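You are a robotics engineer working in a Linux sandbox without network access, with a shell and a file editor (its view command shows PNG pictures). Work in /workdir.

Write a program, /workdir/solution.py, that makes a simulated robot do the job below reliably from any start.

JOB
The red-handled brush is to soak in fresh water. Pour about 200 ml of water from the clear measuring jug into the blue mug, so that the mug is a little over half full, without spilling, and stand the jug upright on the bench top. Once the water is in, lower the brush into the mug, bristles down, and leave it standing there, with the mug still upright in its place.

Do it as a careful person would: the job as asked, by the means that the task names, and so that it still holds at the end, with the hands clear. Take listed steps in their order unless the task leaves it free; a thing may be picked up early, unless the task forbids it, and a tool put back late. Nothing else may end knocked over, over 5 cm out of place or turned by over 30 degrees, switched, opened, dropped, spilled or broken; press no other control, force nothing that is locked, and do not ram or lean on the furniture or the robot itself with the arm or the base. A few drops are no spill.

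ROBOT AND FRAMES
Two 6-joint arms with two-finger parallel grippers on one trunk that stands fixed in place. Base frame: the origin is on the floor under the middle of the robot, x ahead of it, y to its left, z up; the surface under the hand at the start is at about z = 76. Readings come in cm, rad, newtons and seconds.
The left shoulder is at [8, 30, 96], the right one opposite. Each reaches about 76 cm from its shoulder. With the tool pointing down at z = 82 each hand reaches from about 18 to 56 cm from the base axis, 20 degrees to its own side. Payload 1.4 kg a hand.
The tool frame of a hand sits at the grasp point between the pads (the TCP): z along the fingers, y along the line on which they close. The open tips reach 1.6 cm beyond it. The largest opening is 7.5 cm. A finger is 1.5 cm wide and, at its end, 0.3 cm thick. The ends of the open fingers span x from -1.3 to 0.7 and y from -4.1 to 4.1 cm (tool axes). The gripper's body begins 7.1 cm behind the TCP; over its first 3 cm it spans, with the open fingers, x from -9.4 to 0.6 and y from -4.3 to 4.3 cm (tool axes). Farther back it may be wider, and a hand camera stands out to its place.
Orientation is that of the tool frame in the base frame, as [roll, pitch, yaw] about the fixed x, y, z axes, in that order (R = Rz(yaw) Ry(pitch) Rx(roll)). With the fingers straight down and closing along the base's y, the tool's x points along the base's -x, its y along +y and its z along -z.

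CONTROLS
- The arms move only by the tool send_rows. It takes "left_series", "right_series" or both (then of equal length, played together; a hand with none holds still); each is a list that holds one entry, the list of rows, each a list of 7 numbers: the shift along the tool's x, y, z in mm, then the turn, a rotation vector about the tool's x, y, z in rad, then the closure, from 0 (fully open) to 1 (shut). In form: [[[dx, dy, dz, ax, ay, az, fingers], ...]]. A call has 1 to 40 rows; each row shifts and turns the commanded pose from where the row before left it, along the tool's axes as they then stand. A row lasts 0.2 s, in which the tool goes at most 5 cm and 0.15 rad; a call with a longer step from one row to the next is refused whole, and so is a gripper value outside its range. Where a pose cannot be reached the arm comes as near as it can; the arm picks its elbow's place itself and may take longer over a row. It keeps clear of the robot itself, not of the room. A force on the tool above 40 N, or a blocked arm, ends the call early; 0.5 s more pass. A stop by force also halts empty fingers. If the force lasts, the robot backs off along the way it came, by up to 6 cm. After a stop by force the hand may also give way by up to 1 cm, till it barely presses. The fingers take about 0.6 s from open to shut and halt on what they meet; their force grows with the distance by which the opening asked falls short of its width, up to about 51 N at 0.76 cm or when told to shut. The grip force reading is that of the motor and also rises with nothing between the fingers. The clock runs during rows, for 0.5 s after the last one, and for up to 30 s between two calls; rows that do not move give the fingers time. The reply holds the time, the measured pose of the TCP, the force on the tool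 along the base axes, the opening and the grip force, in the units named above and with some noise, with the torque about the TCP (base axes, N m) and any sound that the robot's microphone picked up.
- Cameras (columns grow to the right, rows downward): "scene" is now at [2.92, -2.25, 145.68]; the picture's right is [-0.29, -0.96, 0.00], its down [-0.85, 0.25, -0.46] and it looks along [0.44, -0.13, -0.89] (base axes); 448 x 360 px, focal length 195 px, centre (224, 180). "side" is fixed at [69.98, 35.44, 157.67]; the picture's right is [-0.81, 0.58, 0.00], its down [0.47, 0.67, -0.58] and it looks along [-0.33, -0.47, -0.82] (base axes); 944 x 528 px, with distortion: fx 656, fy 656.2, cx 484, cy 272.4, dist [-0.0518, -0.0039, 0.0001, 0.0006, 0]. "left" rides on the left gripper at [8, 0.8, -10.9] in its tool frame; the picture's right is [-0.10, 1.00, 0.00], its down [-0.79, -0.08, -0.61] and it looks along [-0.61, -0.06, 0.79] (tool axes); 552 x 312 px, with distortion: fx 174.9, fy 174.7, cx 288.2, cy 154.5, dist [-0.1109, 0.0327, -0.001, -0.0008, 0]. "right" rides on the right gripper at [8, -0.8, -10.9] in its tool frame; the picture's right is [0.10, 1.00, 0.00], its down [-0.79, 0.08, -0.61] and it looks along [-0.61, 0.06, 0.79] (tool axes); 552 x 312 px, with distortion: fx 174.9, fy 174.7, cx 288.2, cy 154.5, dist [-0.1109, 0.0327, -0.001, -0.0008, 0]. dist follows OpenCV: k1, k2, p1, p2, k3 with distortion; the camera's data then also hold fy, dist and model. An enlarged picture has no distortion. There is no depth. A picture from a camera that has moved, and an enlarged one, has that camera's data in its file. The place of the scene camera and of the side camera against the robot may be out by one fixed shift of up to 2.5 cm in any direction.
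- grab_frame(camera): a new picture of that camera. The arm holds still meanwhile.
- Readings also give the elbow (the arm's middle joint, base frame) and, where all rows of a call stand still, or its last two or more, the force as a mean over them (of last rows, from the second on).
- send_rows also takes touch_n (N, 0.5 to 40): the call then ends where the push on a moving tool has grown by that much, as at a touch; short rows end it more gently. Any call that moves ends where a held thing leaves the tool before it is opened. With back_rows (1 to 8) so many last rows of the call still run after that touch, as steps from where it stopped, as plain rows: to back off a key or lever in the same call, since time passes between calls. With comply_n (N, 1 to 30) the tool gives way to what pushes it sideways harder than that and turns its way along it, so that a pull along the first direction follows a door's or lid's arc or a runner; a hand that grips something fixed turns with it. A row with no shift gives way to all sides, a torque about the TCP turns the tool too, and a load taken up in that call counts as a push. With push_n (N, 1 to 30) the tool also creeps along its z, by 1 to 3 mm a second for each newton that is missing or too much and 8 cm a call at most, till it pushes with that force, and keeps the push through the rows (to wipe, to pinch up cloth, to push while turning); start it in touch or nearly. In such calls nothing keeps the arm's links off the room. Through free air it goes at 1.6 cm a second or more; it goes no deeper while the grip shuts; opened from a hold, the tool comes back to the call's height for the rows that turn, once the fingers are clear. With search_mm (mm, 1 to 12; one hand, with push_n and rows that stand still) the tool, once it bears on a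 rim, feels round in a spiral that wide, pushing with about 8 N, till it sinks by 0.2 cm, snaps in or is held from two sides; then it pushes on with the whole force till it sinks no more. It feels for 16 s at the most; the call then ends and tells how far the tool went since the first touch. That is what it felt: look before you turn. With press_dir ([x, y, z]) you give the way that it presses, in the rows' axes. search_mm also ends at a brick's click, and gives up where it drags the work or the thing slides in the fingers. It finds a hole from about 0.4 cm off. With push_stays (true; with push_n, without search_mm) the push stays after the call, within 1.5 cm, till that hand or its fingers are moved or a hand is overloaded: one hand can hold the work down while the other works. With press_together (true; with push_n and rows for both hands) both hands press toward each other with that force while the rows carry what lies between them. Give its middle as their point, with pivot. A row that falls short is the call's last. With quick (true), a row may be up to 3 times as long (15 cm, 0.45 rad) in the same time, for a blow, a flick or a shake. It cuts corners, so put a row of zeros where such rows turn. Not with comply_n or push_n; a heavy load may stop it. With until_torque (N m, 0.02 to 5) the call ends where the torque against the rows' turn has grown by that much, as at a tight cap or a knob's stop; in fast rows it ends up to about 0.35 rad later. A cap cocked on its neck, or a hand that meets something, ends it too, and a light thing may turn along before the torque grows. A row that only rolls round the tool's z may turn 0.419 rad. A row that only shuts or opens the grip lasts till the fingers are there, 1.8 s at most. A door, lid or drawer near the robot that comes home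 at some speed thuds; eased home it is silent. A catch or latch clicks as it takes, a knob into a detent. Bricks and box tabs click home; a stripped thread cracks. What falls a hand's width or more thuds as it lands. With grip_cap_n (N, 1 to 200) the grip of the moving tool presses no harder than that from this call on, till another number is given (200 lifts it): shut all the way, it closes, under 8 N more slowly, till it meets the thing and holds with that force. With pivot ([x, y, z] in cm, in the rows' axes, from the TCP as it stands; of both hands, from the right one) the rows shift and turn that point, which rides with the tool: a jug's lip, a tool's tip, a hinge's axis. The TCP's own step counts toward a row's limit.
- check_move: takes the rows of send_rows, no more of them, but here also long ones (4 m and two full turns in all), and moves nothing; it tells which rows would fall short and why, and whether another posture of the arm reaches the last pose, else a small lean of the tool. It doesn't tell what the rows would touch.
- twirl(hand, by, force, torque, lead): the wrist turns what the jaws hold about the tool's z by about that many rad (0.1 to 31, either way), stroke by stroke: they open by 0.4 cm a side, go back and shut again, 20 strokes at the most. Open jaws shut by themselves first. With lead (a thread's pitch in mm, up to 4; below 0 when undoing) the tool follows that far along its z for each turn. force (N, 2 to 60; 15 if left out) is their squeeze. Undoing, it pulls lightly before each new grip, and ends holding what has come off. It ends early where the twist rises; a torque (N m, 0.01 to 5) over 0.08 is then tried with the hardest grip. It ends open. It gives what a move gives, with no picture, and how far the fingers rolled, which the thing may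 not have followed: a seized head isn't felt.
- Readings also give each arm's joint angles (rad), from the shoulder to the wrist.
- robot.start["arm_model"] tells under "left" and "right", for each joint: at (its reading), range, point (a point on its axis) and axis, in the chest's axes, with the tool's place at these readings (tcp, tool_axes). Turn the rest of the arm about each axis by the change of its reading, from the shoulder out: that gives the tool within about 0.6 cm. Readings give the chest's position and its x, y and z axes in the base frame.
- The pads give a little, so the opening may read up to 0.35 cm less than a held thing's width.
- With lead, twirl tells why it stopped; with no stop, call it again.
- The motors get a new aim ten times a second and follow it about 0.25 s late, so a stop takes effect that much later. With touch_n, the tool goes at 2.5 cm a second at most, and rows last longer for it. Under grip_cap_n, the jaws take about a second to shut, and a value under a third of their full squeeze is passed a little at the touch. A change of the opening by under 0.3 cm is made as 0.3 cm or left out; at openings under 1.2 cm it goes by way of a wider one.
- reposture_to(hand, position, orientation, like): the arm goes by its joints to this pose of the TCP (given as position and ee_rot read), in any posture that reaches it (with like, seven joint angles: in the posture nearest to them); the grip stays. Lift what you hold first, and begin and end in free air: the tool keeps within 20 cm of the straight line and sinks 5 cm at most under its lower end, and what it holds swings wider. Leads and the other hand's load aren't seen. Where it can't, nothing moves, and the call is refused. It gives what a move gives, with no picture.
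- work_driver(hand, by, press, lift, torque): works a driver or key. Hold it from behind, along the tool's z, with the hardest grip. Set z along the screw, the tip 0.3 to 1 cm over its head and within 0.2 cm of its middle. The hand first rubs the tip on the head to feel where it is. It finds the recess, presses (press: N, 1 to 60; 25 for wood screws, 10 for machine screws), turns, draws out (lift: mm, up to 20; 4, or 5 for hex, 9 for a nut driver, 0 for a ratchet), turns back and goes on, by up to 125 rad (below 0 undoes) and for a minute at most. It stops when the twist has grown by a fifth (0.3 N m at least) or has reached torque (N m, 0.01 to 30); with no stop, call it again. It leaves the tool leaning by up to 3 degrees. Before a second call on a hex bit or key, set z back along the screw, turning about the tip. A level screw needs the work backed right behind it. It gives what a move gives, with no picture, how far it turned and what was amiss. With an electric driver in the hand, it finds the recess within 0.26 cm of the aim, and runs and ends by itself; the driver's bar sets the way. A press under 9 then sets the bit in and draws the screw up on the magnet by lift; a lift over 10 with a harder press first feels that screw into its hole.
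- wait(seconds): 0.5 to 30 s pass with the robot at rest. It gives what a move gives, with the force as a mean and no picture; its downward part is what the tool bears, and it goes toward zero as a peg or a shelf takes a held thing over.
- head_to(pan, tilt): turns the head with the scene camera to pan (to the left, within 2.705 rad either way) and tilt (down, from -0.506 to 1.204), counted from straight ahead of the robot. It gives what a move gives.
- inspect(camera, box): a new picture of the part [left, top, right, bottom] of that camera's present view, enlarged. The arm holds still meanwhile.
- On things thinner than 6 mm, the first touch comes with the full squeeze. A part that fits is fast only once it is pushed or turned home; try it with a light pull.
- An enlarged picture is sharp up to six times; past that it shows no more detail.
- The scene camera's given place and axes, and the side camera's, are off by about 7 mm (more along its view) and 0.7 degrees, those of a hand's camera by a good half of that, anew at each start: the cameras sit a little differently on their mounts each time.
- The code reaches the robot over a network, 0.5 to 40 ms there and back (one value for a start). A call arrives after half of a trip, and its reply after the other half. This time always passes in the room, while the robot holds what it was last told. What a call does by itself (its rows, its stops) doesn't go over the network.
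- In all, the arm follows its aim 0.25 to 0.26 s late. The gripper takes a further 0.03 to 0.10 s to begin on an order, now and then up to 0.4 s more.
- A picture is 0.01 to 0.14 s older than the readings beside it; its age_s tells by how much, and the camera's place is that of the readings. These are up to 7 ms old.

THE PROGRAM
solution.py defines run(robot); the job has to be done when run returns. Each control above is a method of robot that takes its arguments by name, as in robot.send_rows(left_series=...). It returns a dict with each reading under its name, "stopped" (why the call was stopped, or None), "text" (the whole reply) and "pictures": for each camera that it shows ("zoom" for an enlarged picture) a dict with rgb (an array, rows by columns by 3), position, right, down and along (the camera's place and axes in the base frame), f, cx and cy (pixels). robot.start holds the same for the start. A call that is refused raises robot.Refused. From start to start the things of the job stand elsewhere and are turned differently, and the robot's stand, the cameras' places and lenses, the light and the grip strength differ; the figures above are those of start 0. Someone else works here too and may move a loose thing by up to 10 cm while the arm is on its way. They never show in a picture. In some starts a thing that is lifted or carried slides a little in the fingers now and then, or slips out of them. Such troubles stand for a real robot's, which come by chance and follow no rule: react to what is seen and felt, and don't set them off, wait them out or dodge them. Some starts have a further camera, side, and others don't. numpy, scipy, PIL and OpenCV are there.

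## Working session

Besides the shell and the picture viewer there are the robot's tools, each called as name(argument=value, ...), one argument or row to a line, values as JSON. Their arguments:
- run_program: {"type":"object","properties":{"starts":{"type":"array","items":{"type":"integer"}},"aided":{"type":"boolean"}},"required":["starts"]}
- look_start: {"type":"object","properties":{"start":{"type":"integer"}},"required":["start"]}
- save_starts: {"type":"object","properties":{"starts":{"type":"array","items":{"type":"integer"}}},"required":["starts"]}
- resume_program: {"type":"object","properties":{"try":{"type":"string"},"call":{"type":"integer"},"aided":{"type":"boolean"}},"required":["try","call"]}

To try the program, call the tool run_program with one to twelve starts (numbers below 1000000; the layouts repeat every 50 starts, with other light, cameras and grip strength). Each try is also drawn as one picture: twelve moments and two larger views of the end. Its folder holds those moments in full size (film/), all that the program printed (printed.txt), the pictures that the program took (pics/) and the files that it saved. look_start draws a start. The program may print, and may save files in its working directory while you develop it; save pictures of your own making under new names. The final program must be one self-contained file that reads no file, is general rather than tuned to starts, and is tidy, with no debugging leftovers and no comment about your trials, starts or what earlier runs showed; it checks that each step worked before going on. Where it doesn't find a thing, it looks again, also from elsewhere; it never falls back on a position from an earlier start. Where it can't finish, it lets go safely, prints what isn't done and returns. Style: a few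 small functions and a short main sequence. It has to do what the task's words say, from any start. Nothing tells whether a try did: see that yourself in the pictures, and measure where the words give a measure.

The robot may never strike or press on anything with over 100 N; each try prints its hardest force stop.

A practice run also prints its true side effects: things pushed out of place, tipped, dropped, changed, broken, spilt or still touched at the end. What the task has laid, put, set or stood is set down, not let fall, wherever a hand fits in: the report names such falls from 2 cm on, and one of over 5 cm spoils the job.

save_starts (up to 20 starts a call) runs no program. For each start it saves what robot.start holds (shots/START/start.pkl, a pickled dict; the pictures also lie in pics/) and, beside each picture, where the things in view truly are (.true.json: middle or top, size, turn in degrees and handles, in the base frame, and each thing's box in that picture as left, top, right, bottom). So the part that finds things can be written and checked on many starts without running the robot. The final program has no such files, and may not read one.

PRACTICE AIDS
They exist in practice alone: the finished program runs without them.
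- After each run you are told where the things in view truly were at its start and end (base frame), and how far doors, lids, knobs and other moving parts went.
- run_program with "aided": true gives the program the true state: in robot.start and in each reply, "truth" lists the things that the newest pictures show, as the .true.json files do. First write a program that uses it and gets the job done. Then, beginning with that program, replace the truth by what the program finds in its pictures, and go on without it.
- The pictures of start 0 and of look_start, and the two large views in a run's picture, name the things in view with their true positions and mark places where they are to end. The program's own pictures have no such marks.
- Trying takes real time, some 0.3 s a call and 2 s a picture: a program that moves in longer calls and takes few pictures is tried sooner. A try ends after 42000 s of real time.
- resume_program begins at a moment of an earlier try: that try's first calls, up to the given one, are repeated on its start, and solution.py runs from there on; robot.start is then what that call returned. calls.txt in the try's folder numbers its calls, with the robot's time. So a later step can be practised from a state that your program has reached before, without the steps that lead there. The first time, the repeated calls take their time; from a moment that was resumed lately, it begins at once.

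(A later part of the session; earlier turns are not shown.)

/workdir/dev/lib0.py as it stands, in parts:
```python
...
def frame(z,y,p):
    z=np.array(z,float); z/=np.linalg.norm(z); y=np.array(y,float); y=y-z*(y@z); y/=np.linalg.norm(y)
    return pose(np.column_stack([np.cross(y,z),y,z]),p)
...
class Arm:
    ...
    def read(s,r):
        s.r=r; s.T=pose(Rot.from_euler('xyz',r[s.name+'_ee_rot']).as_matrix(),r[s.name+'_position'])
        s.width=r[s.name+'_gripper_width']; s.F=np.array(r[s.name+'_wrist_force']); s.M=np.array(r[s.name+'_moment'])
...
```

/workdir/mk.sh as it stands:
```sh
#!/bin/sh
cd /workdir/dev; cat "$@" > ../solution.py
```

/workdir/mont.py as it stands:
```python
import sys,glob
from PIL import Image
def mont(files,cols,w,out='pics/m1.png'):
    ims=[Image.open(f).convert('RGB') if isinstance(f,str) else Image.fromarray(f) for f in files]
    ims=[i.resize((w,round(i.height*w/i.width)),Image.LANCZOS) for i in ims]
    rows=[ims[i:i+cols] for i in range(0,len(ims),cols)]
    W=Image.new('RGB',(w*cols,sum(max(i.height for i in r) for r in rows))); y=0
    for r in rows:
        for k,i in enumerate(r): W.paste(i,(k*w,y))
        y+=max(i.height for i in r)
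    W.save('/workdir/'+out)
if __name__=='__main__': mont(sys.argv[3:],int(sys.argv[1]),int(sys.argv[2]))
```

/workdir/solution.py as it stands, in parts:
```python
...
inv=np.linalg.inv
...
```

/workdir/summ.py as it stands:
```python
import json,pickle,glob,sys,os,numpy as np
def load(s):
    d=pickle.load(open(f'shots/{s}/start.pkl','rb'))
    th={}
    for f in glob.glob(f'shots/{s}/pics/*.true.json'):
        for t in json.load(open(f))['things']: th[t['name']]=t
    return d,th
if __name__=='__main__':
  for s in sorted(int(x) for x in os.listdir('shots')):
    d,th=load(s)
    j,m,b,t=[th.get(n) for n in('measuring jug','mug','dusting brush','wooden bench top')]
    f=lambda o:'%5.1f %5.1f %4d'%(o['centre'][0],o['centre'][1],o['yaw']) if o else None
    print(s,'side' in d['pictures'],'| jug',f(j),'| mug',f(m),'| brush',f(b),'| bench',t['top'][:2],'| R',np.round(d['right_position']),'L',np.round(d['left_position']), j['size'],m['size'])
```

View /workdir/pics/m1.png

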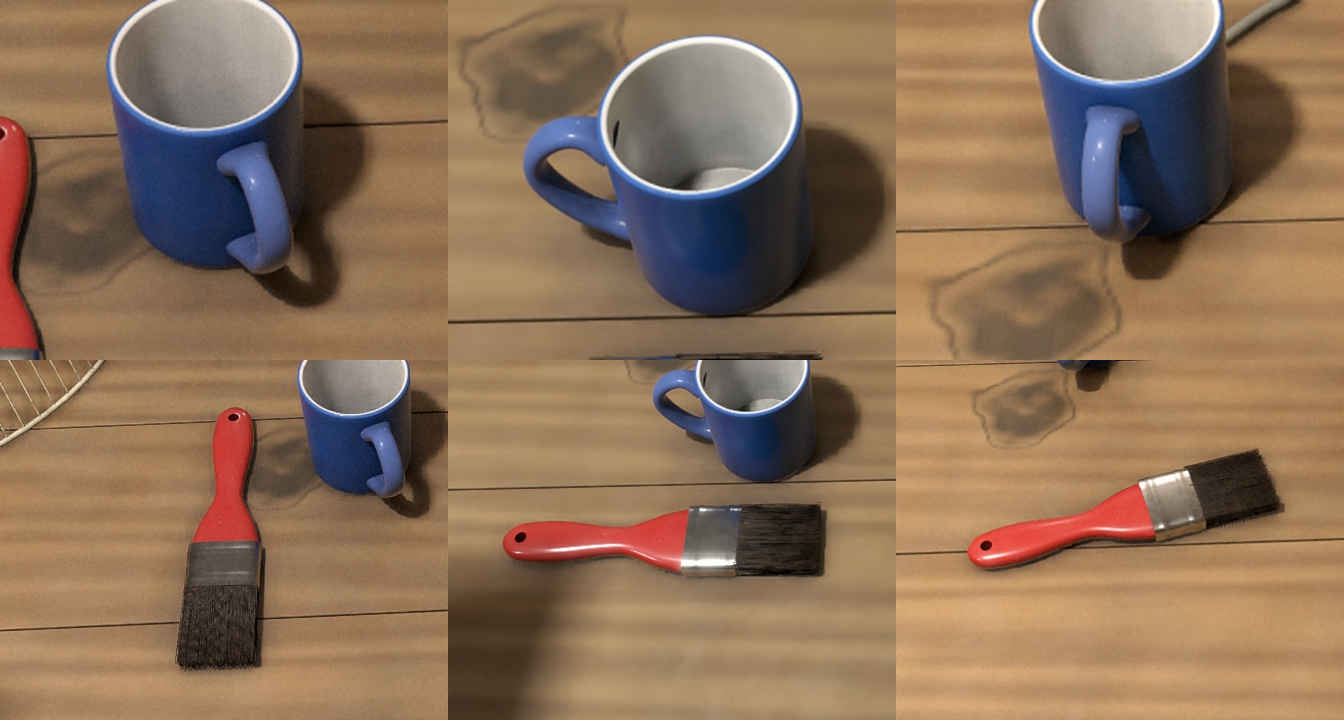

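```bash
cd /workdir; cat > dev/a_geom.py <<'E'
"""Pour 200 ml of water from the jug into the mug, then stand the brush in the mug.

Lengths are in cm and angles in rad; poses are 4 x 4 matrices in the base frame.
Frames of the things: the jug's and the mug's lie in the middle of the base with x toward
the handle; the brush's lies in its middle with x toward the bristles and z across its flat.
"""
import cv2
import numpy as np
from numpy import cos, radians as rad, sin
from numpy.linalg import inv, norm
from scipy.spatial.transform import Rotation

X, Y, Z = np.eye(3)
BENCH = 76.0
MUG_HEIGHT, MUG_BORE, MUG_FLOOR = 9.5, 3.45, 0.7
JUG_HEIGHT, JUG_BAR = 14.5, 9.6
JUG_LIP = np.array([-7.0, 0, JUG_HEIGHT])
BRUSH_END = 11.0


class Trouble(Exception):
    """A step did not work."""


# ---------------------------------------------------------------- geometry

def xyz(x, y, z):
    return np.stack(np.broadcast_arrays(x, y, z), -1).astype(float)


def pose(position=(0, 0, 0), turn=(0, 0, 0)):
    """Pose from a position and a rotation vector; either may be a stack."""
    position, turn = np.broadcast_arrays(np.asarray(position, float), np.asarray(turn, float))
    result = np.zeros(turn.shape[:-1] + (4, 4))
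    result[..., :3, :3] = Rotation.from_rotvec(turn.reshape(-1, 3).copy()).as_matrix().reshape(turn.shape + (3,))
    result[..., :3, 3], result[..., 3, 3] = position, 1
    return result


def about(axis, angle):
    return pose(turn=np.multiply.outer(angle, axis))


def tool(position, heading, pitch, roll=0.0):
    """Tool pose; at pitch 0 the fingers point down, at pi/2 level toward the heading."""
    return pose(position) @ about(Z, heading) @ about(Y, np.pi - pitch) @ about(Z, roll)


def place(frame):
    return frame[..., :3, 3]


def carry(frame, points):
    """Points given in a frame (or in each of a stack of frames), in the base frame."""
    points = np.asarray(points, float)
    origin = place(frame) if points.ndim == 1 else place(frame)[..., None, :]
    return points @ frame[..., :3, :3].swapaxes(-1, -2) + origin


def bearing(vector):
    return np.arctan2(vector[..., 1], vector[..., 0])


def wrap(angle):
    return (angle + np.pi) % (2 * np.pi) - np.pi


def turn_between(a, b):
    return Rotation.from_matrix(b[:3, :3] @ a[:3, :3].T).as_rotvec()


def blend(a, b, shares):
    """Poses on the straight way from a to b."""
    result = about(turn_between(a, b), shares) @ a
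    result[:, :3, 3] = place(a) + np.outer(shares, place(b) - place(a))
    return result


def ring(radius, height, count=48, span=np.pi, middle=0.0):
    angles = middle + np.linspace(-span, span, count)
    return xyz(radius * cos(angles), radius * sin(angles), height)


def grid(*axes):
    return [values.ravel() for values in np.meshgrid(*axes, indexing="ij")]


E
cat > dev/c_see.py <<'E'
# ---------------------------------------------------------------- pictures

def ramp(values, low, high):
    return np.clip((values - low) / (high - low), 0, 1).astype(np.float32)


class View:
    """An enlarged picture with its camera, and maps of the colours that matter."""

    def __init__(self, picture, offset, target):
        self.picture, self.eye = picture, np.asarray(picture["position"]) + offset
        self.scale = picture["f"] / norm(target - self.eye)
        self.rgb = rgb = cv2.GaussianBlur(picture["rgb"].astype(np.float32), (0, 0), 1.0) + 4
        warm = np.log(rgb[..., 0] / rgb[..., 2])
        wood = np.percentile(warm, 65)
        light = rgb.max(2) / np.median(rgb.max(2)[abs(warm - wood) < 0.1])
        self.grey = grey = 1 - warm / wood
        self.maps = {
            "blue": ramp(grey, 1.3, 1.6),
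            "red": ramp(np.log(rgb[..., 0] / rgb[..., 1]), 0.65, 0.95) * ramp(light, 0.45, 0.65),
            "dark": ramp(grey, 0.2, 0.4) * ramp(light, 0.62, 0.45),
            "wet": ramp(grey, 0.15, 0.35) * ramp(grey, 1.1, 0.9) * ramp(light, 0.4, 0.55),
            "wood": ramp(abs(grey), 0.3, 0.15) * ramp(light, 0.3, 0.45),
            "rim": ramp(self.ridges(grey, 0.6), 0.02, 0.14),
            "strip": ramp(self.ridges(grey, 3.0), 0.04, 0.2),
            "glaze": ramp(self.ridges(np.log(rgb.min(2)), 0.7), 0.05, 0.4),
        }

    def ridges(self, image, width):
        size = 2 * max(2, round(width * self.scale / 2)) + 1
        return cv2.morphologyEx(image, cv2.MORPH_TOPHAT, cv2.getStructuringElement(cv2.MORPH_ELLIPSE, (size, size)))

    def project(self, points):
        camera, rays = self.picture, points - self.eye
        depth = rays @ camera["along"] / camera["f"]
        return camera["cx"] + rays @ camera["right"] / depth, camera["cy"] + rays @ camera["down"] / depth

    def sample(self, image, points):
        u, v = (np.float32(c).reshape(-1, c.shape[-1]) for c in self.project(points))
        return cv2.remap(image, u, v, cv2.INTER_LINEAR).reshape(points.shape[:-1])

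    def score(self, model, poses, blur=0.05):
        """How well the model's points fall on their colours, for each pose."""
        return sum(weight * self.sample(cv2.GaussianBlur(self.maps[colour], (0, 0), blur * self.scale),
                                        carry(poses, points)).mean(-1) for colour, points, weight in model)

    def fit(self, model, guess, shifts, turns, caution=0.0):
        """The best pose within these shifts (base axes) and turns (own axes) of the guess, and its score."""
        random, limit = np.random.default_rng(0), np.r_[shifts, turns] + 1e-6
        changes = random.uniform(-1, 1, (12000, 6)) * limit
        for blur in np.geomspace(np.clip(max(shifts) / 8, 0.3, 0.8), 0.05, 16):
            poses = pose(changes[:, :3]) @ guess @ pose(turn=changes[:, 3:])
            scores = self.score(model, poses, blur)
            best = np.argsort(caution * ((changes / limit) ** 2).sum(1) - scores)[:40]
            parents = changes[random.choice(best, (3, 500))]
            jitter = random.normal(size=(500, 6)) * np.minimum(blur * np.repeat([0.6, 0.1], 3), limit / 4)
            children = parents[0] + jitter + random.uniform(0, 0.8, (500, 1)) * (parents[1] - parents[2])
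            changes = np.vstack([changes[best], np.clip(children, -limit, limit)])
        return poses[best[0]], scores[best[0]]


# ---------------------------------------------------------------- what the things look like

def jug_radius(height):
    return 4.95 + 1.05 * height / JUG_HEIGHT


def jug_rim():
    spout = np.exp(-(np.linspace(-np.pi, np.pi, 90) / 0.29) ** 2)
    return ring(5.9 + 1.05 * spout, JUG_HEIGHT, 90, middle=np.pi)


def brush_handle(margin):
    x = np.linspace(-10, 1, 12)
    half = np.interp(x, [-10, -7.5, -5, -3, -1, 1], [1.1, 1.35, 1.15, 0.95, 1.55, 2.2]) + margin
    return np.vstack([xyz(x, half, 0), xyz(x, -half, 0), xyz(-BRUSH_END - margin, np.linspace(-0.4, 0.4, 4), 0)])


def bristles(margin):
    x, half = np.linspace(6.5, 10.5, 6), 2.5 + margin
    return np.vstack([xyz(x, half, 0), xyz(x, -half, 0), xyz(BRUSH_END + margin, np.linspace(-2, 2, 6), 0)])


JUG_HANDLE = np.vstack([xyz([6.6, 7.4, 8.2, 9, 9.5, 9.6, 9.6, 9.6, 9.5], y, [13.3, 13.3, 13.1, 12.6, 11.5, 10, 8, 6, 4.5])
                        for y in (-0.55, 0, 0.55)])
JUG_WATER = [("wet", np.vstack([ring(2, 3, 8), ring(4, 3, 16)]), 0.5), ("wet", ring(10, 3, 24), -0.5)]
JUG_TOP = [("rim", jug_rim(), 1.0), ("strip", JUG_HANDLE, 0.2)]
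MUG_RIM = [("glaze", ring(3.55, MUG_HEIGHT), 1.0)]
MUG_BODY = [("blue", np.vstack([ring(3.7, z, 5, 1.0, np.pi) for z in (2, 5, 8)]), 1.0), ("blue", ring(2, MUG_HEIGHT, 8), -1.0)]
MUG_HANDLE = xyz([5, 6.3, 7.1, 7.1, 6.3], 0, [8.1, 7.6, 6.2, 4.6, 3.1])
BRUSH = [("red", brush_handle(-0.35), 0.6), ("red", brush_handle(0.45), -0.6),
         ("dark", bristles(-0.35), 0.4), ("dark", bristles(0.5), -0.4)]


E
cat > tv1.py <<'E'
import pickle,time,sys
exec(open('dev/a_geom.py').read()+open('dev/c_see.py').read())
from mont import mont
np.set_printoptions(precision=2,suppress=True,linewidth=200)
deg=np.degrees
def tp(t,off,z=76):
    y=rad(t['yaw']); return pose([t['centre'][0]-off*cos(y),t['centre'][1]-off*sin(y),z],Z*y)
def draw(v,model,P,im=None):
    im=v.picture['rgb'].copy() if im is None else im
    for c,pts,w in model:
        for u,w_ in zip(*v.project(carry(P,pts))): cv2.circle(im,(int(round(u)),int(round(w_))),1,(0,255,0) if w>0 else (255,0,255),-1)
    return im
if __name__=='__main__':
  ims=[]
  for s in range(12):
    d=pickle.load(open(f'runs/007_start{s}/data.pkl','rb')); T=d['truth']; t0=time.time()
    J,M,B=tp(T['measuring jug'],1.55),tp(T['mug'],1.9),tp(T['dusting brush'],0,76.8)
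    C=np.array([55,-5,80.]); v=View(d['mid'],0,C)
    j,sj=v.fit(JUG_WATER+JUG_TOP,pose([55,-8,76]),[26,36,0],[0,0,np.pi])
    m,sm=v.fit(MUG_BODY+MUG_RIM,pose([55,-8,76]),[26,36,0],[0,0,0])
    b,sb=v.fit(BRUSH,pose([55,0,76.85]),[26,36,0],[0,0,np.pi])
    e=lambda a,b:'%s %4.0f'%(place(a)-place(b),deg(wrap(bearing(a[:3,0])-bearing(b[:3,0]))))
    print(s,'J',e(j,J),'%.2f'%sj,'M',e(m,M)[:-4],'%.2f'%sm,'B',e(b,B),'%.2f'%sb,'t%.1f'%(time.time()-t0))
    ims.append(draw(v,BRUSH,b,draw(v,MUG_RIM,m,draw(v,JUG_TOP,j))))
    v=View(d['measuring jug'],0,place(J)); j,sj=v.fit(JUG_WATER+JUG_TOP,j,[3,3,3],[0,0,np.pi])
    v2=View(d['mug'],0,place(M)); m,sm=v2.fit(MUG_RIM,m,[3,3,3],[0,0,0])
    v3=View(d['dusting brush'],0,place(B)); b,sb=v3.fit(BRUSH,b,[3,3,3],[0,0,.3])
    print('  J',e(j,J),'%.2f'%sj,'M',e(m,M)[:-4],'%.2f'%sm,'B',e(b,B),'%.2f'%sb)
    if s<3: ims+=[draw(v,JUG_TOP,j),draw(v2,MUG_RIM,m),draw(v3,BRUSH,b)]
  mont(ims[:12],4,400)
E
python3 tv1.py
```

```text
0 J [21.05 19.92 -0.  ]   -9 0.83 M [1.2  0.35 0.  ]  1.36 B [2.02 0.2  0.05]   -0 0.79 t0.4
  J [19.67 17.61 -2.99]  166 0.26 M [-1.57  0.03  3.  ]  0.72 B [ 3.26  0.51 -1.68]   -1 0.87
1 J [ 6.97 51.92 -0.  ] -110 0.79 M [ 1.79 -0.01 -0.  ]  1.30 B [2.03 0.08 0.05]    0 0.87 t0.3
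  J [ 7.79 50.53 -2.75]   39 0.00 M [-0.7  -0.37  3.  ]  0.53 B [ 2.9   0.36 -0.56]   -1 0.91
2 J [25.94 19.28  0.  ]  -29 0.76 M [-0.35  0.95 -0.  ]  1.31 B [-0.15  0.92  0.05]    1 0.77 t0.3
  J [23.46 16.58 -3.  ]  116 0.12 M [-3.23  0.57  3.  ]  0.86 B [ 2.69  1.75 -2.95]   -0 0.84
3 J [ 5.42 22.87 -0.  ]   68 0.69 M [ 1.44 -1.    0.  ]  1.25 B [ 1.64 -0.9   0.05]    1 0.80 t0.3
  J [ 8.38 19.93 -1.73] -117 0.05 M [-1.37 -1.38  3.  ]  0.60 B [ 3.32 -0.54 -1.4 ]   -0 0.88
4 J [-1.29 26.61  0.  ] -130 0.64 M [0.4  0.75 0.  ]  1.28 B [0.24 1.54 0.05]   -1 0.66 t0.3
  J [-1.   23.68 -2.91]  129 0.04 M [-1.86 -0.12  3.  ]  0.87 B [ 0.99  2.04 -1.38]   -1 0.67
5 J [1.52 0.13 0.  ]   -1 0.84 M [ 1.77  0.67 -0.  ]  1.46 B [2.15 0.91 0.05]    1 0.85 t0.3
  J [1.02 0.28 0.67]   -1 1.33 M [-0.71  0.22  3.  ]  0.67 B [ 4.26  1.37 -1.95]    1 0.87
6 J [ 0.96 -0.52  0.  ]   -2 0.81 M [1.45 0.4  0.  ]  1.24 B [1.47 0.53 0.05]    0 0.80 t0.3
  J [-0.11  0.    1.44]    1 1.35 M [-1.39  0.    3.  ]  0.69 B [ 2.51  0.63 -1.64]   -0 0.84
7 J [ 1.94 -1.08  0.  ]    5 0.80 M [3.63 0.22 0.  ]  1.17 B [2.08 0.54 0.05]   -2 0.60 t0.3
  J [ 0.8  -0.47  1.49]   -0 1.21 M [ 0.63 -0.39  2.24]  0.40 B [0.17 0.03 3.01]   -0 0.60
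8 J [ 1.49 -1.53  0.  ]    1 0.69 M [ 1.61 -0.58 -0.  ]  1.24 B [ 2.2  -0.72  0.05]    0 0.80 t0.3
  J [ 0.21 -1.3   1.14]    2 1.13 M [-1.06 -1.24  3.  ]  0.68 B [ 4.47  0.08 -2.4 ]   -1 0.84
9 J [25.94 39.65  0.  ]  -73 0.78 M [0.21 1.62 0.  ]  1.29 B [0.63 1.78 0.05]   -0 0.75 t0.4
  J [26.76 38.27 -2.75]   75 0.00 M [-2.68  1.6   3.  ]  0.77 B [ 3.03  2.3  -2.95]   -0 0.84
10 J [ 4.6  51.56 -0.  ]   37 0.87 M [ 0.62 -1.72 -0.  ]  1.37 B [ 0.47 -1.46  0.05]   -1 0.89 t0.3
  J [ 5.43 50.18 -2.75] -175 0.00 M [-2.34 -1.71  2.88]  0.77 B [-1.06 -1.66  2.24]   -2 0.92
11 J [21.21 19.06  0.  ] -135 0.66 M [ 0.67  2.12 -0.  ]  1.30 B [-0.41  2.02  0.05]   -1 0.75 t0.3
  J [21.29 16.23 -3.  ]   34 0.18 M [-2.33  1.88  2.87]  0.74 B [-1.75  1.76  2.52]    1 0.73
```

View /workdir/pics/m1.png

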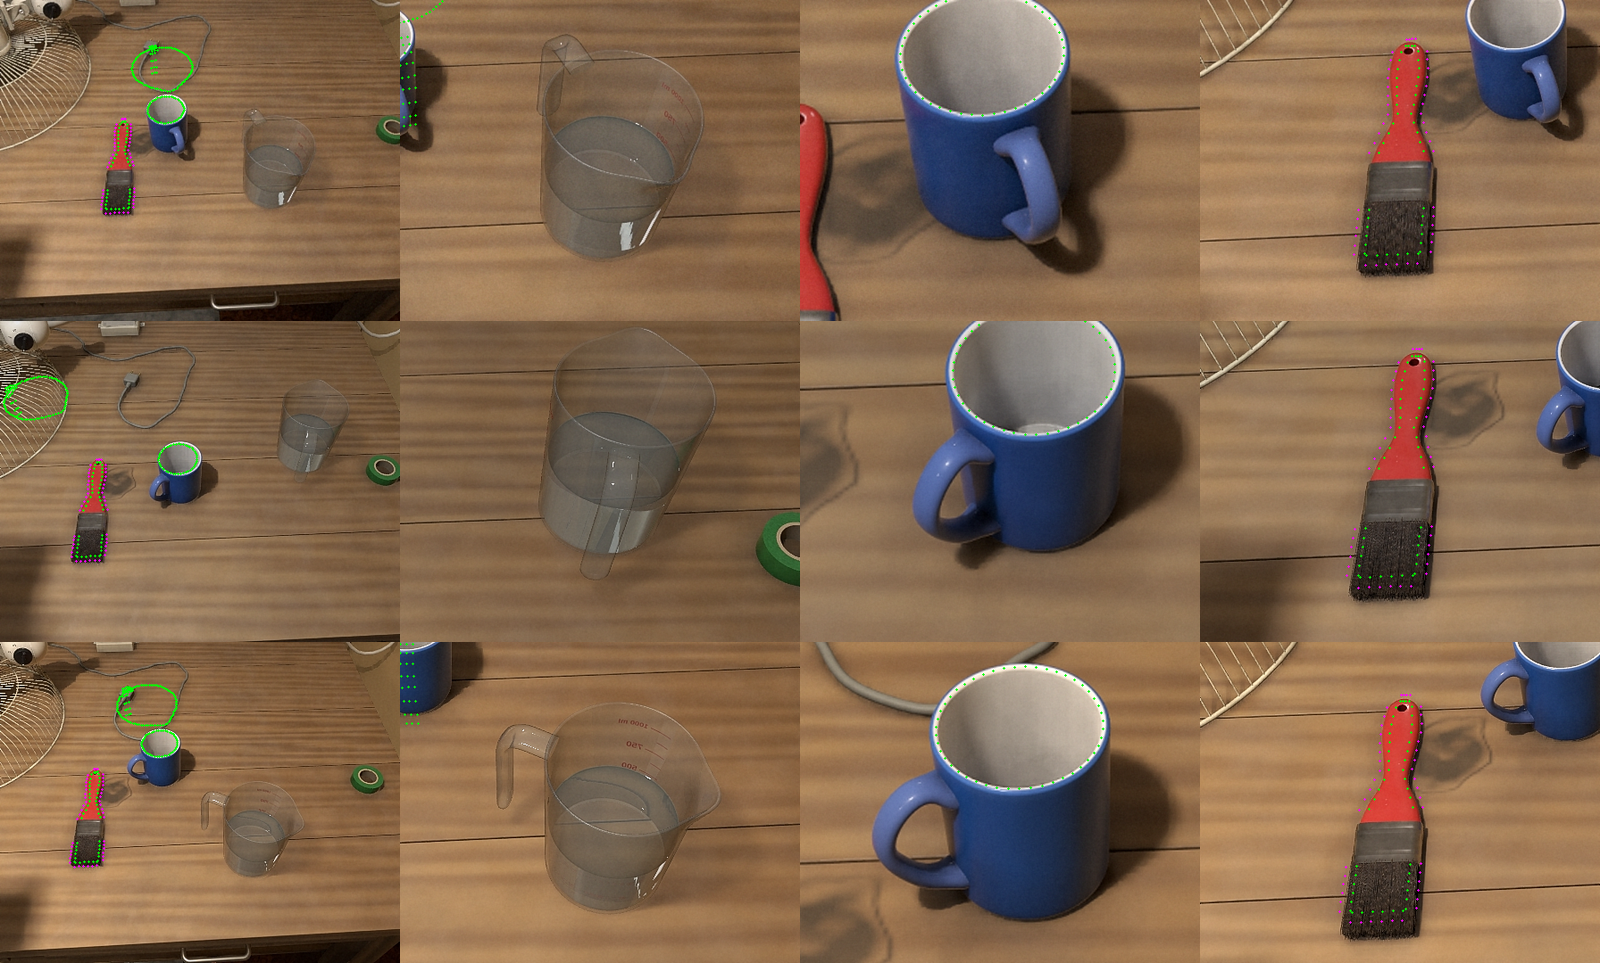

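```bash
cd /workdir; cat > dev/b_arm.py <<'E'
# ---------------------------------------------------------------- the arms

UPPER_ARM, FOREARM, WRIST_LINK, ELBOW_KINK = 26.4, 25.23, 7.38, 0.24
WRIST = np.array([-4.35, 0, -16.66])
JOINT_LOW = np.array([-2.0, -1.52, 0.42, -1.52, -1.52, -2.04])
JOINT_HIGH = np.array([2.0, 2.04, 3.04, 1.52, 1.52, 2.04])
STIFFNESS = np.array([80, 80, 80, 10, 10, 10.0])
WIDEST = 7.5


def eased(rows):
    share = np.linspace(0, 1, int(np.ceil(1.5 * max(rows, 1))) + 1)[1:]
    return share * share * (3 - 2 * share)


def rows_needed(poses, step, turn):
    return sum(max(norm(place(b) - place(a)) / step, norm(turn_between(a, b)) / turn) for a, b in zip(poses, poses[1:]))


class Arm:
    """One arm. Its joints are soft, so the command leads the goal by what the load and friction take."""

    def __init__(self, robot, name):
        self.robot, self.name, self.side = robot, name, 1 if name == "left" else -1
        self.base = np.array([6.0, 30 * self.side, 96])
        self.closure = 0.0
        self.read(robot.start)
        self.forget()

    def read(self, reply):
        self.pose = pose(reply[self.name + "_position"], Rotation.from_euler("xyz", reply[self.name + "_ee_rot"]).as_rotvec())
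        self.width = reply[self.name + "_gripper_width"]

    def forget(self):
        self.goal = self.sent = self.pose
        self.kilos, self.load_point, self.bias = 0.0, np.zeros(3), np.zeros(6)

    def joints(self, poses):
        wrist = carry(poses, WRIST) - self.base
        swing = bearing(wrist)
        ahead = (about(Z, -swing) @ poses)[..., :3, 2]
        pitch = wrap(np.arctan2(ahead[..., 0], ahead[..., 2]) - 2) + 2
        yaw = np.arcsin(np.clip(ahead[..., 1], -1, 1))
        roll = bearing((about(X, yaw) @ about(Y, -pitch) @ about(Z, -swing) @ poses)[..., :3, 0])
        out, up = norm(wrist[..., :2], axis=-1) - 2 - WRIST_LINK * sin(pitch), wrist[..., 2] - WRIST_LINK * cos(pitch)
        bend = np.arccos(np.clip((out ** 2 + up ** 2 - UPPER_ARM ** 2 - FOREARM ** 2) / (2 * UPPER_ARM * FOREARM), -1, 1))
        shoulder = np.arctan2(out, up) - np.arctan2(FOREARM * sin(bend), UPPER_ARM + FOREARM * cos(bend))
        return np.stack([swing, shoulder, bend + ELBOW_KINK, pitch - shoulder - bend - ELBOW_KINK, yaw, roll], -1)

    def tool_at(self, joints):
        swing, shoulder, elbow, pitch, yaw, roll = np.moveaxis(joints, -1, 0)
        return (pose(self.base) @ about(Z, swing) @ pose(2 * X) @ about(Y, shoulder) @ pose(UPPER_ARM * Z)
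                @ about(Y, elbow - ELBOW_KINK) @ pose(FOREARM * Z) @ about(Y, pitch + ELBOW_KINK)
                @ pose(WRIST_LINK * Z) @ about(X, -yaw) @ about(Z, roll) @ pose(-WRIST))

    def slack(self, poses):
        """How far the nearest joint is from its end."""
        joints = self.joints(poses)
        return np.minimum(joints - JOINT_LOW, JOINT_HIGH - joints).min(-1)

    def send(self, commands):
        rows = []
        for command in commands:
            count = int(rows_needed([self.sent, command], 4.5, 0.14)) + 1
            for target in blend(self.sent, command, np.arange(1, count + 1) / count):
                step, self.sent = inv(self.sent) @ target, target
                rows.append(np.r_[10 * place(step), turn_between(np.eye(4), step), self.closure].tolist())
        for first in range(0, len(rows), 40):
            reply = self.robot.send_rows(**{self.name + "_series": [rows[first:first + 40]]})
            self.read(reply)
            if reply["stopped"] or "out of reach" in reply["text"]:
                self.goal = self.sent = self.pose
                raise Trouble(f"the {self.name} arm stopped short: {reply['stopped'] or 'out of reach'}")

    def follow(self, goals, kilos=None):
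        """Go through these poses, one a row, while the load changes to so many kilos."""
        weights = np.linspace(self.kilos, self.kilos if kilos is None else kilos, len(goals) + 1)[1:]
        joints = self.joints(np.asarray(goals))
        heights = carry(self.tool_at(joints[:, None] + 1e-4 * np.eye(7, 6)), self.load_point)[..., 2]
        torques = 0.0981 * weights[:, None] * (heights[:, :6] - heights[:, 6:]) / 1e-4
        self.goal, self.kilos = goals[-1], weights[-1]
        self.send(self.tool_at(np.clip(joints + torques / STIFFNESS + self.bias, JOINT_LOW, JOINT_HIGH)))

    def move(self, goal, step=1.5, turn=0.06):
        self.follow(blend(self.goal, goal, eased(rows_needed([self.goal, goal], step, turn))))

    def shift(self, by, step=1.5):
        self.move(pose(by) @ self.goal, step)

    def swing(self, goal):
        """Go by the joints, for long ways through free air."""
        start, end = self.joints(self.goal), self.joints(goal)
        rows = rows_needed(self.tool_at(np.linspace(start, end, 12)), 3.0, 0.12)
        self.follow(self.tool_at(start + np.outer(eased(rows), end - start)))

    def trim(self):
        """Take out what the tool still lacks of its goal."""
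        self.bias += np.clip(self.joints(self.goal) - self.joints(self.pose), -0.06, 0.06)
        self.follow([self.goal] * 2)

    def open_to(self, width):
        self.closure = 1 - width / WIDEST
        self.send([self.sent])

    def rise(self, height):
        if place(self.goal)[2] < height:
            self.swing(pose((height - place(self.goal)[2]) * Z) @ self.goal)

    def park(self):
        self.rise(97)
        self.bias[:] = 0
        self.swing(tool([30, 36 * self.side, 108], 0, 0.6))


E
cat > dev/x1.py <<'E'
import pickle
def box(p,Xp,size):
    d=Xp-p['position']; z=d@p['along']; u,v=p['cx']+p['f']*(d@p['right'])/z,p['cy']+p['f']*(d@p['down'])/z
    h=size/2*p['f']/z; w=h*448/360
    return [int(max(0,u-w)),int(max(0,v-h)),int(min(448,u+w)),int(min(360,v+h))]
def run(robot):
    L,R=Arm(robot,'left'),Arm(robot,'right'); D={}
    R.park(); L.park()
    r=robot.head_to(pan=-0.05,tilt=0.9); g=robot.grab_frame(camera='scene'); p=g['pictures']['scene']
    zm=lambda Xp,size:robot.inspect(camera='scene',box=box(p,np.array(Xp,float),size))['pictures']['zoom']
    D['truth']=T={t['name']:t for t in R.robot.wait(seconds=.5)['truth']}
    D['wide']=p; D['mid']=zm([52,-5,80],66)
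    for n,sz,dz in(('measuring jug',30,0),('mug',20,2),('dusting brush',30,0)): D[n]=zm(np.array(T[n]['centre'])+dz*Z,sz)
    for A in(L,R):
        A.closure=1; A.swing(tool([46,14*A.side,102],-A.side*rad(65),rad(70))); A.trim(); D[A.name]=A.pose
    D['tips']=zm([52,-5,80],66)
    for A in(L,R): D[A.name+'_zoom']=zm(place(A.pose),16)
    pickle.dump(D,open('data.pkl','wb'))
E
./mk.sh a_geom.py b_arm.py x1.py; python3 - <<'E'
exec(open('/workdir/solution.py').read())
from summ import load
import os; os.chdir('/workdir')
class Rb: pass
rb=Rb(); rb.start=load(24)[0]
A=Arm(rb,'right'); q=A.joints(A.pose); print(q, rb.start['right_joint angles']); print(np.abs(A.tool_at(q)-A.pose).max())
for A in (Arm(rb,'left'),Arm(rb,'right')): print(A.joints(tool([46,14*A.side,102],-A.side*rad(65),rad(70))), A.joints(tool([30, 36 * A.side, 108], 0, 0.6)))
E
```

```text
[-0.80695416  0.46260765  1.62614644  1.04330996  0.00470245 -0.80332114] [-0.806, 0.464, 0.0, 1.625, 1.042, 1.566, -0.803]
1.4210854715202004e-14
[-0.09263778  0.0654794   1.9952615   0.13489526 -0.94630778  0.52940315] [ 0.31872386 -0.39032824  1.79442032  1.16134964 -0.17786993  0.26589068]
[ 0.09263778  0.0654794   1.9952615   0.13489526  0.94630778 -0.52940315] [-0.31872386 -0.39032824  1.79442032  1.16134964  0.17786993 -0.26589068]
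```

run_program(
  starts=[13,17,18,24,27,30,35,43],
  aided=true,
)

```text
start 13: the program ran to its end; ended at 21 s after 18 calls; force stops 0; side effects: none; picture: runs/012_start13/film.png
truly, at the start (base frame, cm): measuring jug middle [37.2, -24.8, 83.2], turned -30.0 degrees; mug middle [40.8, -4.1, 80.7], turned -127.0 degrees; wooden bench top top [68.0, 25.0, 76.0], turned -90.0 degrees; dusting brush middle [48.0, 12.0, 76.8], turned -180.0 degrees; insulating tape middle [54.0, -45.0, 76.9], turned -90.0 degrees; right bench drawer middle [45.4, -11.0, 63.6], slid to 0.0 (shut 0.0, open 34.0); white guard nut middle [75.5, 44.0, 84.6], turned -152.0 degrees; white fan head middle [75.5, 44.0, 92.0], turned -152.0 degrees; rear fan guard middle [75.5, 44.0, 80.9], turned -152.0 degrees; swing knob middle [71.5, 51.5, 95.5], slid to 0.0 (shut 0.0, open 0.8); motor shaft middle [75.5, 44.0, 80.6], turned to 0.0 degrees (shut 0.0, open 360.0); black speed dial middle [79.0, 26.5, 91.8], turned to 0.0 degrees (shut 0.0, open 135.0); left bench drawer middle [45.4, 61.0, 63.6], slid to 0.0 (shut 0.0, open 34.0); neck bracket middle [79.6, 36.3, 91.7], turned to -0.0 degrees (shut 0.0, open 35.0); cross-head pivot bolt middle [80.9, 34.0, 91.8], turned 11.0 degrees; round fan neck middle [82.3, 31.1, 91.8], turned -152.0 degrees
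truly, at the end (base frame, cm): measuring jug middle [37.2, -24.8, 83.2], turned -30.0 degrees; mug middle [40.8, -4.1, 80.7], turned -127.0 degrees; wooden bench top top [68.0, 25.0, 76.0], turned -90.0 degrees; dusting brush middle [48.0, 12.0, 76.8], turned -180.0 degrees; black speed dial middle [79.0, 26.5, 91.8], turned to 0.0 degrees (shut 0.0, open 135.0); right bench drawer middle [45.4, -11.0, 63.6], slid to 0.0 (shut 0.0, open 34.0); grey motor lead middle [81.0, 33.7, 100.9]; insulating tape middle [54.0, -45.0, 76.9], turned -90.0 degrees; round fan neck middle [82.3, 31.1, 91.8], turned -152.0 degrees; neck bracket middle [79.6, 36.3, 91.7], turned to -0.0 degrees (shut 0.0, open 35.0); white neck cover middle [87.0, 22.4, 91.8], turned -152.0 degrees; white fan head middle [75.5, 44.0, 92.0], turned -152.0 degrees
truly, parts that move: right bench drawer slides from 0 (shut) to 340 (open) mm: 0 at the start, 0 to 0 on the way, 0 at the end; swing knob slides from 0 (shut) to 8 (open) mm: 0 at the start, 0 to 0 on the way, 0 at the end; motor shaft turns from 0 (shut) to 360 (open) degrees: 0 at the start, 0 to 0 on the way, 0 at the end; black speed dial turns from 0 (shut) to 135 (open) degrees: 0 at the start, 0 to 0 on the way, 0 at the end; left bench drawer slides from 0 (shut) to 340 (open) mm: 0 at the start, 0 to 0 on the way, 0 at the end; neck bracket turns from 0 (shut) to 35 (open) degrees: -0 at the start, -0 to -0 on the way, -0 at the end

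start 17: the program ran to its end; ended at 20 s after 18 calls; force stops 0; side effects: none; picture: runs/012_start17/film.png
truly, at the start (base frame, cm): measuring jug middle [68.9, -25.9, 83.2], turned -89.0 degrees; mug middle [64.4, -1.5, 80.7], turned 135.0 degrees; wooden bench top top [78.0, 30.0, 76.0], turned -90.0 degrees; dusting brush middle [64.9, 11.9, 76.8], turned -3.0 degrees; insulating tape middle [64.0, -40.0, 76.9], turned -90.0 degrees; right bench drawer middle [55.4, -6.0, 63.6], slid to 0.0 (shut 0.0, open 34.0)
truly, at the end (base frame, cm): measuring jug middle [68.9, -25.9, 83.2], turned -89.0 degrees; mug middle [64.4, -1.5, 80.7], turned 135.0 degrees; wooden bench top top [78.0, 30.0, 76.0], turned -90.0 degrees; dusting brush middle [64.9, 11.9, 76.8], turned -3.0 degrees; insulating tape middle [64.0, -40.0, 76.9], turned -90.0 degrees; right bench drawer middle [55.4, -6.0, 63.6], slid to 0.0 (shut 0.0, open 34.0)
truly, parts that move: right bench drawer slides from 0 (shut) to 340 (open) mm: 0 at the start, 0 to 0 on the way, 0 at the end

start 18: the program ran to its end; ended at 20 s after 18 calls; force stops 0; side effects: none; picture: runs/012_start18/film.png
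truly, at the start (base frame, cm): measuring jug middle [57.9, -19.0, 83.2], turned 67.0 degrees; mug middle [68.2, 12.1, 80.7], turned 117.0 degrees; wooden bench top top [78.0, 35.0, 76.0], turned -90.0 degrees; dusting brush middle [48.5, 20.5, 76.8], turned 97.0 degrees; insulating tape middle [64.0, -35.0, 76.9], turned -90.0 degrees; right bench drawer middle [55.4, -1.0, 63.6], slid to 0.0 (shut 0.0, open 34.0)
truly, at the end (base frame, cm): measuring jug middle [57.9, -19.0, 83.2], turned 67.0 degrees; mug middle [68.2, 12.1, 80.7], turned 117.0 degrees; wooden bench top top [78.0, 35.0, 76.0], turned -90.0 degrees; dusting brush middle [48.5, 20.5, 76.8], turned 97.0 degrees; insulating tape middle [64.0, -35.0, 76.9], turned -90.0 degrees; right bench drawer middle [55.4, -1.0, 63.6], slid to 0.0 (shut 0.0, open 34.0)
truly, parts that move: right bench drawer slides from 0 (shut) to 340 (open) mm: 0 at the start, 0 to 0 on the way, 0 at the end

start 24: the program ran to its end; ended at 21 s after 18 calls; force stops 0; side effects: none; picture: runs/012_start24/film.png
truly, at the start (base frame, cm): measuring jug middle [43.6, -28.6, 83.2], turned 12.0 degrees; mug middle [43.6, -7.6, 80.7], turned -175.0 degrees; wooden bench top top [68.0, 25.0, 76.0], turned -90.0 degrees; dusting brush middle [45.3, 7.5, 76.8], turned 172.0 degrees; insulating tape middle [54.0, -45.0, 76.9], turned -90.0 degrees; white guard nut middle [75.5, 44.0, 84.6], turned -152.0 degrees; white fan head middle [75.5, 44.0, 92.0], turned -152.0 degrees; rear fan guard middle [75.5, 44.0, 80.9], turned -152.0 degrees; swing knob middle [71.5, 51.5, 95.5], slid to 0.0 (shut 0.0, open 0.8); motor shaft middle [75.5, 44.0, 80.6], turned to 0.0 degrees (shut 0.0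, open 360.0); black speed dial middle [79.0, 26.5, 91.8], turned to 0.0 degrees (shut 0.0, open 135.0); left bench drawer middle [45.4, 61.0, 63.6], slid to 0.0 (shut 0.0, open 34.0); neck bracket middle [79.6, 36.3, 91.7], turned to -0.0 degrees (shut 0.0, open 35.0); round fan neck middle [82.3, 31.1, 91.8], turned -152.0 degrees; grey motor lead middle [81.0, 33.7, 100.9]
truly, at the end (base frame, cm): measuring jug middle [43.6, -28.6, 83.2], turned 12.0 degrees; mug middle [43.6, -7.6, 80.7], turned -175.0 degrees; wooden bench top top [68.0, 25.0, 76.0], turned -90.0 degrees; dusting brush middle [45.3, 7.5, 76.8], turned 172.0 degrees; black speed dial middle [79.0, 26.5, 91.8], turned to 0.0 degrees (shut 0.0, open 135.0); right bench drawer middle [45.4, -11.0, 63.6], slid to 0.0 (shut 0.0, open 34.0); grey motor lead middle [81.0, 33.7, 100.9]; insulating tape middle [54.0, -45.0, 76.9], turned -90.0 degrees; round fan neck middle [82.3, 31.1, 91.8], turned -152.0 degrees; neck bracket middle [79.6, 36.3, 91.7], turned to -0.0 degrees (shut 0.0, open 35.0); white neck cover middle [87.0, 22.4, 91.8], turned -152.0 degrees; white fan head middle [75.5, 44.0, 92.0], turned -152.0 degrees
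truly, parts that move: swing knob slides from 0 (shut) to 8 (open) mm: 0 at the start, 0 to 0 on the way, 0 at the end; motor shaft turns from 0 (shut) to 360 (open) degrees: 0 at the start, 0 to 0 on the way, 0 at the end; black speed dial turns from 0 (shut) to 135 (open) degrees: 0 at the start, 0 to 0 on the way, 0 at the end; left bench drawer slides from 0 (shut) to 340 (open) mm: 0 at the start, 0 to 0 on the way, 0 at the end; neck bracket turns from 0 (shut) to 35 (open) degrees: -0 at the start, -0 to -0 on the way, -0 at the end; right bench drawer slides from 0 (shut) to 340 (open) mm: 0 at the start, 0 to 0 on the way, 0 at the end

start 27: the program ran to its end; ended at 20 s after 18 calls; force stops 0; side effects: none; picture: runs/012_start27/film.png
truly, at the start (base frame, cm): measuring jug middle [54.6, -16.7, 83.2], turned -21.0 degrees; mug middle [54.4, 0.4, 80.7], turned 52.0 degrees; wooden bench top top [73.0, 30.0, 76.0], turned -90.0 degrees; dusting brush middle [40.9, 20.4, 76.8], turned 70.0 degrees; insulating tape middle [59.0, -40.0, 76.9], turned -90.0 degrees; right bench drawer middle [50.4, -6.0, 63.6], slid to 0.0 (shut 0.0, open 34.0); black speed dial middle [84.0, 31.5, 91.8], turned to 0.0 degrees (shut 0.0, open 135.0)
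truly, at the end (base frame, cm): measuring jug middle [54.6, -16.7, 83.2], turned -21.0 degrees; mug middle [54.4, 0.4, 80.7], turned 52.0 degrees; wooden bench top top [73.0, 30.0, 76.0], turned -90.0 degrees; dusting brush middle [40.9, 20.4, 76.8], turned 70.0 degrees; insulating tape middle [59.0, -40.0, 76.9], turned -90.0 degrees; right bench drawer middle [50.4, -6.0, 63.6], slid to 0.0 (shut 0.0, open 34.0); black speed dial middle [84.0, 31.5, 91.8], turned to 0.0 degrees (shut 0.0, open 135.0)
truly, parts that move: right bench drawer slides from 0 (shut) to 340 (open) mm: 0 at the start, 0 to 0 on the way, 0 at the end; black speed dial turns from 0 (shut) to 135 (open) degrees: 0 at the start, 0 to 0 on the way, 0 at the end

start 30: the program ran to its end; ended at 20 s after 18 calls; force stops 0; side effects: none; picture: runs/012_start30/film.png
truly, at the start (base frame, cm): measuring jug middle [68.2, -17.5, 83.2], turned 88.0 degrees; mug middle [56.2, 7.0, 80.7], turned 111.0 degrees; wooden bench top top [73.0, 30.0, 76.0], turned -90.0 degrees; dusting brush middle [44.8, 17.8, 76.8], turned -90.0 degrees; insulating tape middle [59.0, -40.0, 76.9], turned -90.0 degrees; right bench drawer middle [50.4, -6.0, 63.6], slid to 0.0 (shut 0.0, open 34.0); black speed dial middle [84.0, 31.5, 91.8], turned to 0.0 degrees (shut 0.0, open 135.0); left bench drawer middle [50.4, 66.0, 63.6], slid to 0.0 (shut 0.0, open 34.0); white fan head middle [80.5, 49.0, 92.0], turned -152.0 degrees; white guard nut middle [80.5, 49.0, 84.6], turned -152.0 degrees
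truly, at the end (base frame, cm): measuring jug middle [68.2, -17.5, 83.2], turned 88.0 degrees; mug middle [56.2, 7.0, 80.7], turned 111.0 degrees; dusting brush middle [44.8, 17.8, 76.8], turned -90.0 degrees; insulating tape middle [59.0, -40.0, 76.9], turned -90.0 degrees; right bench drawer middle [50.4, -6.0, 63.6], slid to 0.0 (shut 0.0, open 34.0); black speed dial middle [84.0, 31.5, 91.8], turned to 0.0 degrees (shut 0.0, open 135.0)
truly, parts that move: right bench drawer slides from 0 (shut) to 340 (open) mm: 0 at the start, 0 to 0 on the way, 0 at the end; black speed dial turns from 0 (shut) to 135 (open) degrees: 0 at the start, 0 to 0 on the way, 0 at the end; left bench drawer slides from 0 (shut) to 340 (open) mm: 0 at the start, 0 to 0 on the way, 0 at the end

start 35: the program ran to its end; ended at 20 s after 18 calls; force stops 0; side effects: none; picture: runs/012_start35/film.png
truly, at the start (base frame, cm): measuring jug middle [68.3, -22.9, 83.2], turned -19.0 degrees; mug middle [46.3, 3.2, 80.7], turned 146.0 degrees; wooden bench top top [73.0, 30.0, 76.0], turned -90.0 degrees; dusting brush middle [41.4, 23.0, 76.8], turned -94.0 degrees; insulating tape middle [59.0, -40.0, 76.9], turned -90.0 degrees; right bench drawer middle [50.4, -6.0, 63.6], slid to 0.0 (shut 0.0, open 34.0); black speed dial middle [84.0, 31.5, 91.8], turned to 0.0 degrees (shut 0.0, open 135.0)
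truly, at the end (base frame, cm): measuring jug middle [68.3, -22.9, 83.2], turned -19.0 degrees; mug middle [46.3, 3.2, 80.7], turned 146.0 degrees; wooden bench top top [73.0, 30.0, 76.0], turned -90.0 degrees; dusting brush middle [41.4, 23.0, 76.8], turned -94.0 degrees; insulating tape middle [59.0, -40.0, 76.9], turned -90.0 degrees; right bench drawer middle [50.4, -6.0, 63.6], slid to 0.0 (shut 0.0, open 34.0); black speed dial middle [84.0, 31.5, 91.8], turned to 0.0 degrees (shut 0.0, open 135.0)
truly, parts that move: right bench drawer slides from 0 (shut) to 340 (open) mm: 0 at the start, 0 to 0 on the way, 0 at the end; black speed dial turns from 0 (shut) to 135 (open) degrees: 0 at the start, 0 to 0 on the way, 0 at the end

start 43: the program ran to its end; ended at 20 s after 18 calls; force stops 0; side effects: none; picture: runs/012_start43/film.png
truly, at the start (base frame, cm): measuring jug middle [62.1, -27.1, 83.2], turned 52.0 degrees; mug middle [69.1, -4.9, 80.7], turned 138.0 degrees; wooden bench top top [78.0, 25.0, 76.0], turned -90.0 degrees; dusting brush middle [51.4, 1.4, 76.8], turned -132.0 degrees; insulating tape middle [64.0, -45.0, 76.9], turned -90.0 degrees; right bench drawer middle [55.4, -11.0, 63.6], slid to 0.0 (shut 0.0, open 34.0); left bench drawer middle [55.4, 61.0, 63.6], slid to 0.0 (shut 0.0, open 34.0)
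truly, at the end (base frame, cm): measuring jug middle [62.1, -27.1, 83.2], turned 52.0 degrees; mug middle [69.1, -4.9, 80.7], turned 138.0 degrees; wooden bench top top [78.0, 25.0, 76.0], turned -90.0 degrees; dusting brush middle [51.4, 1.4, 76.8], turned -132.0 degrees; right bench drawer middle [55.4, -11.0, 63.6], slid to 0.0 (shut 0.0, open 34.0); insulating tape middle [64.0, -45.0, 76.9], turned -90.0 degrees
truly, parts that move: right bench drawer slides from 0 (shut) to 340 (open) mm: 0 at the start, 0 to 0 on the way, 0 at the end; left bench drawer slides from 0 (shut) to 340 (open) mm: 0 at the start, 0 to 0 on the way, 0 at the end
```

```bash
cd /workdir; cat > tv2.py <<'E'
from tv1 import *
ims=[]
for s in (13,17,18,24,27,30,35,43):
    d=pickle.load(open(f'runs/012_start{s}/data.pkl','rb'))
    if s in(17,30): ims.append(d['tips']['rgb'])
    if s in(17,30,18):
      for n in('left','right'):
        v=View(d[n+'_zoom'],0,place(d[n])); ims.append(draw(v,[('',xyz([.65,-.65,0,0,0],0,[1.6,1.6,0,-1,-2]),1)],d[n]))
mont(ims,4,400)
E
python3 tv2.py
```

```text
(no output)
```

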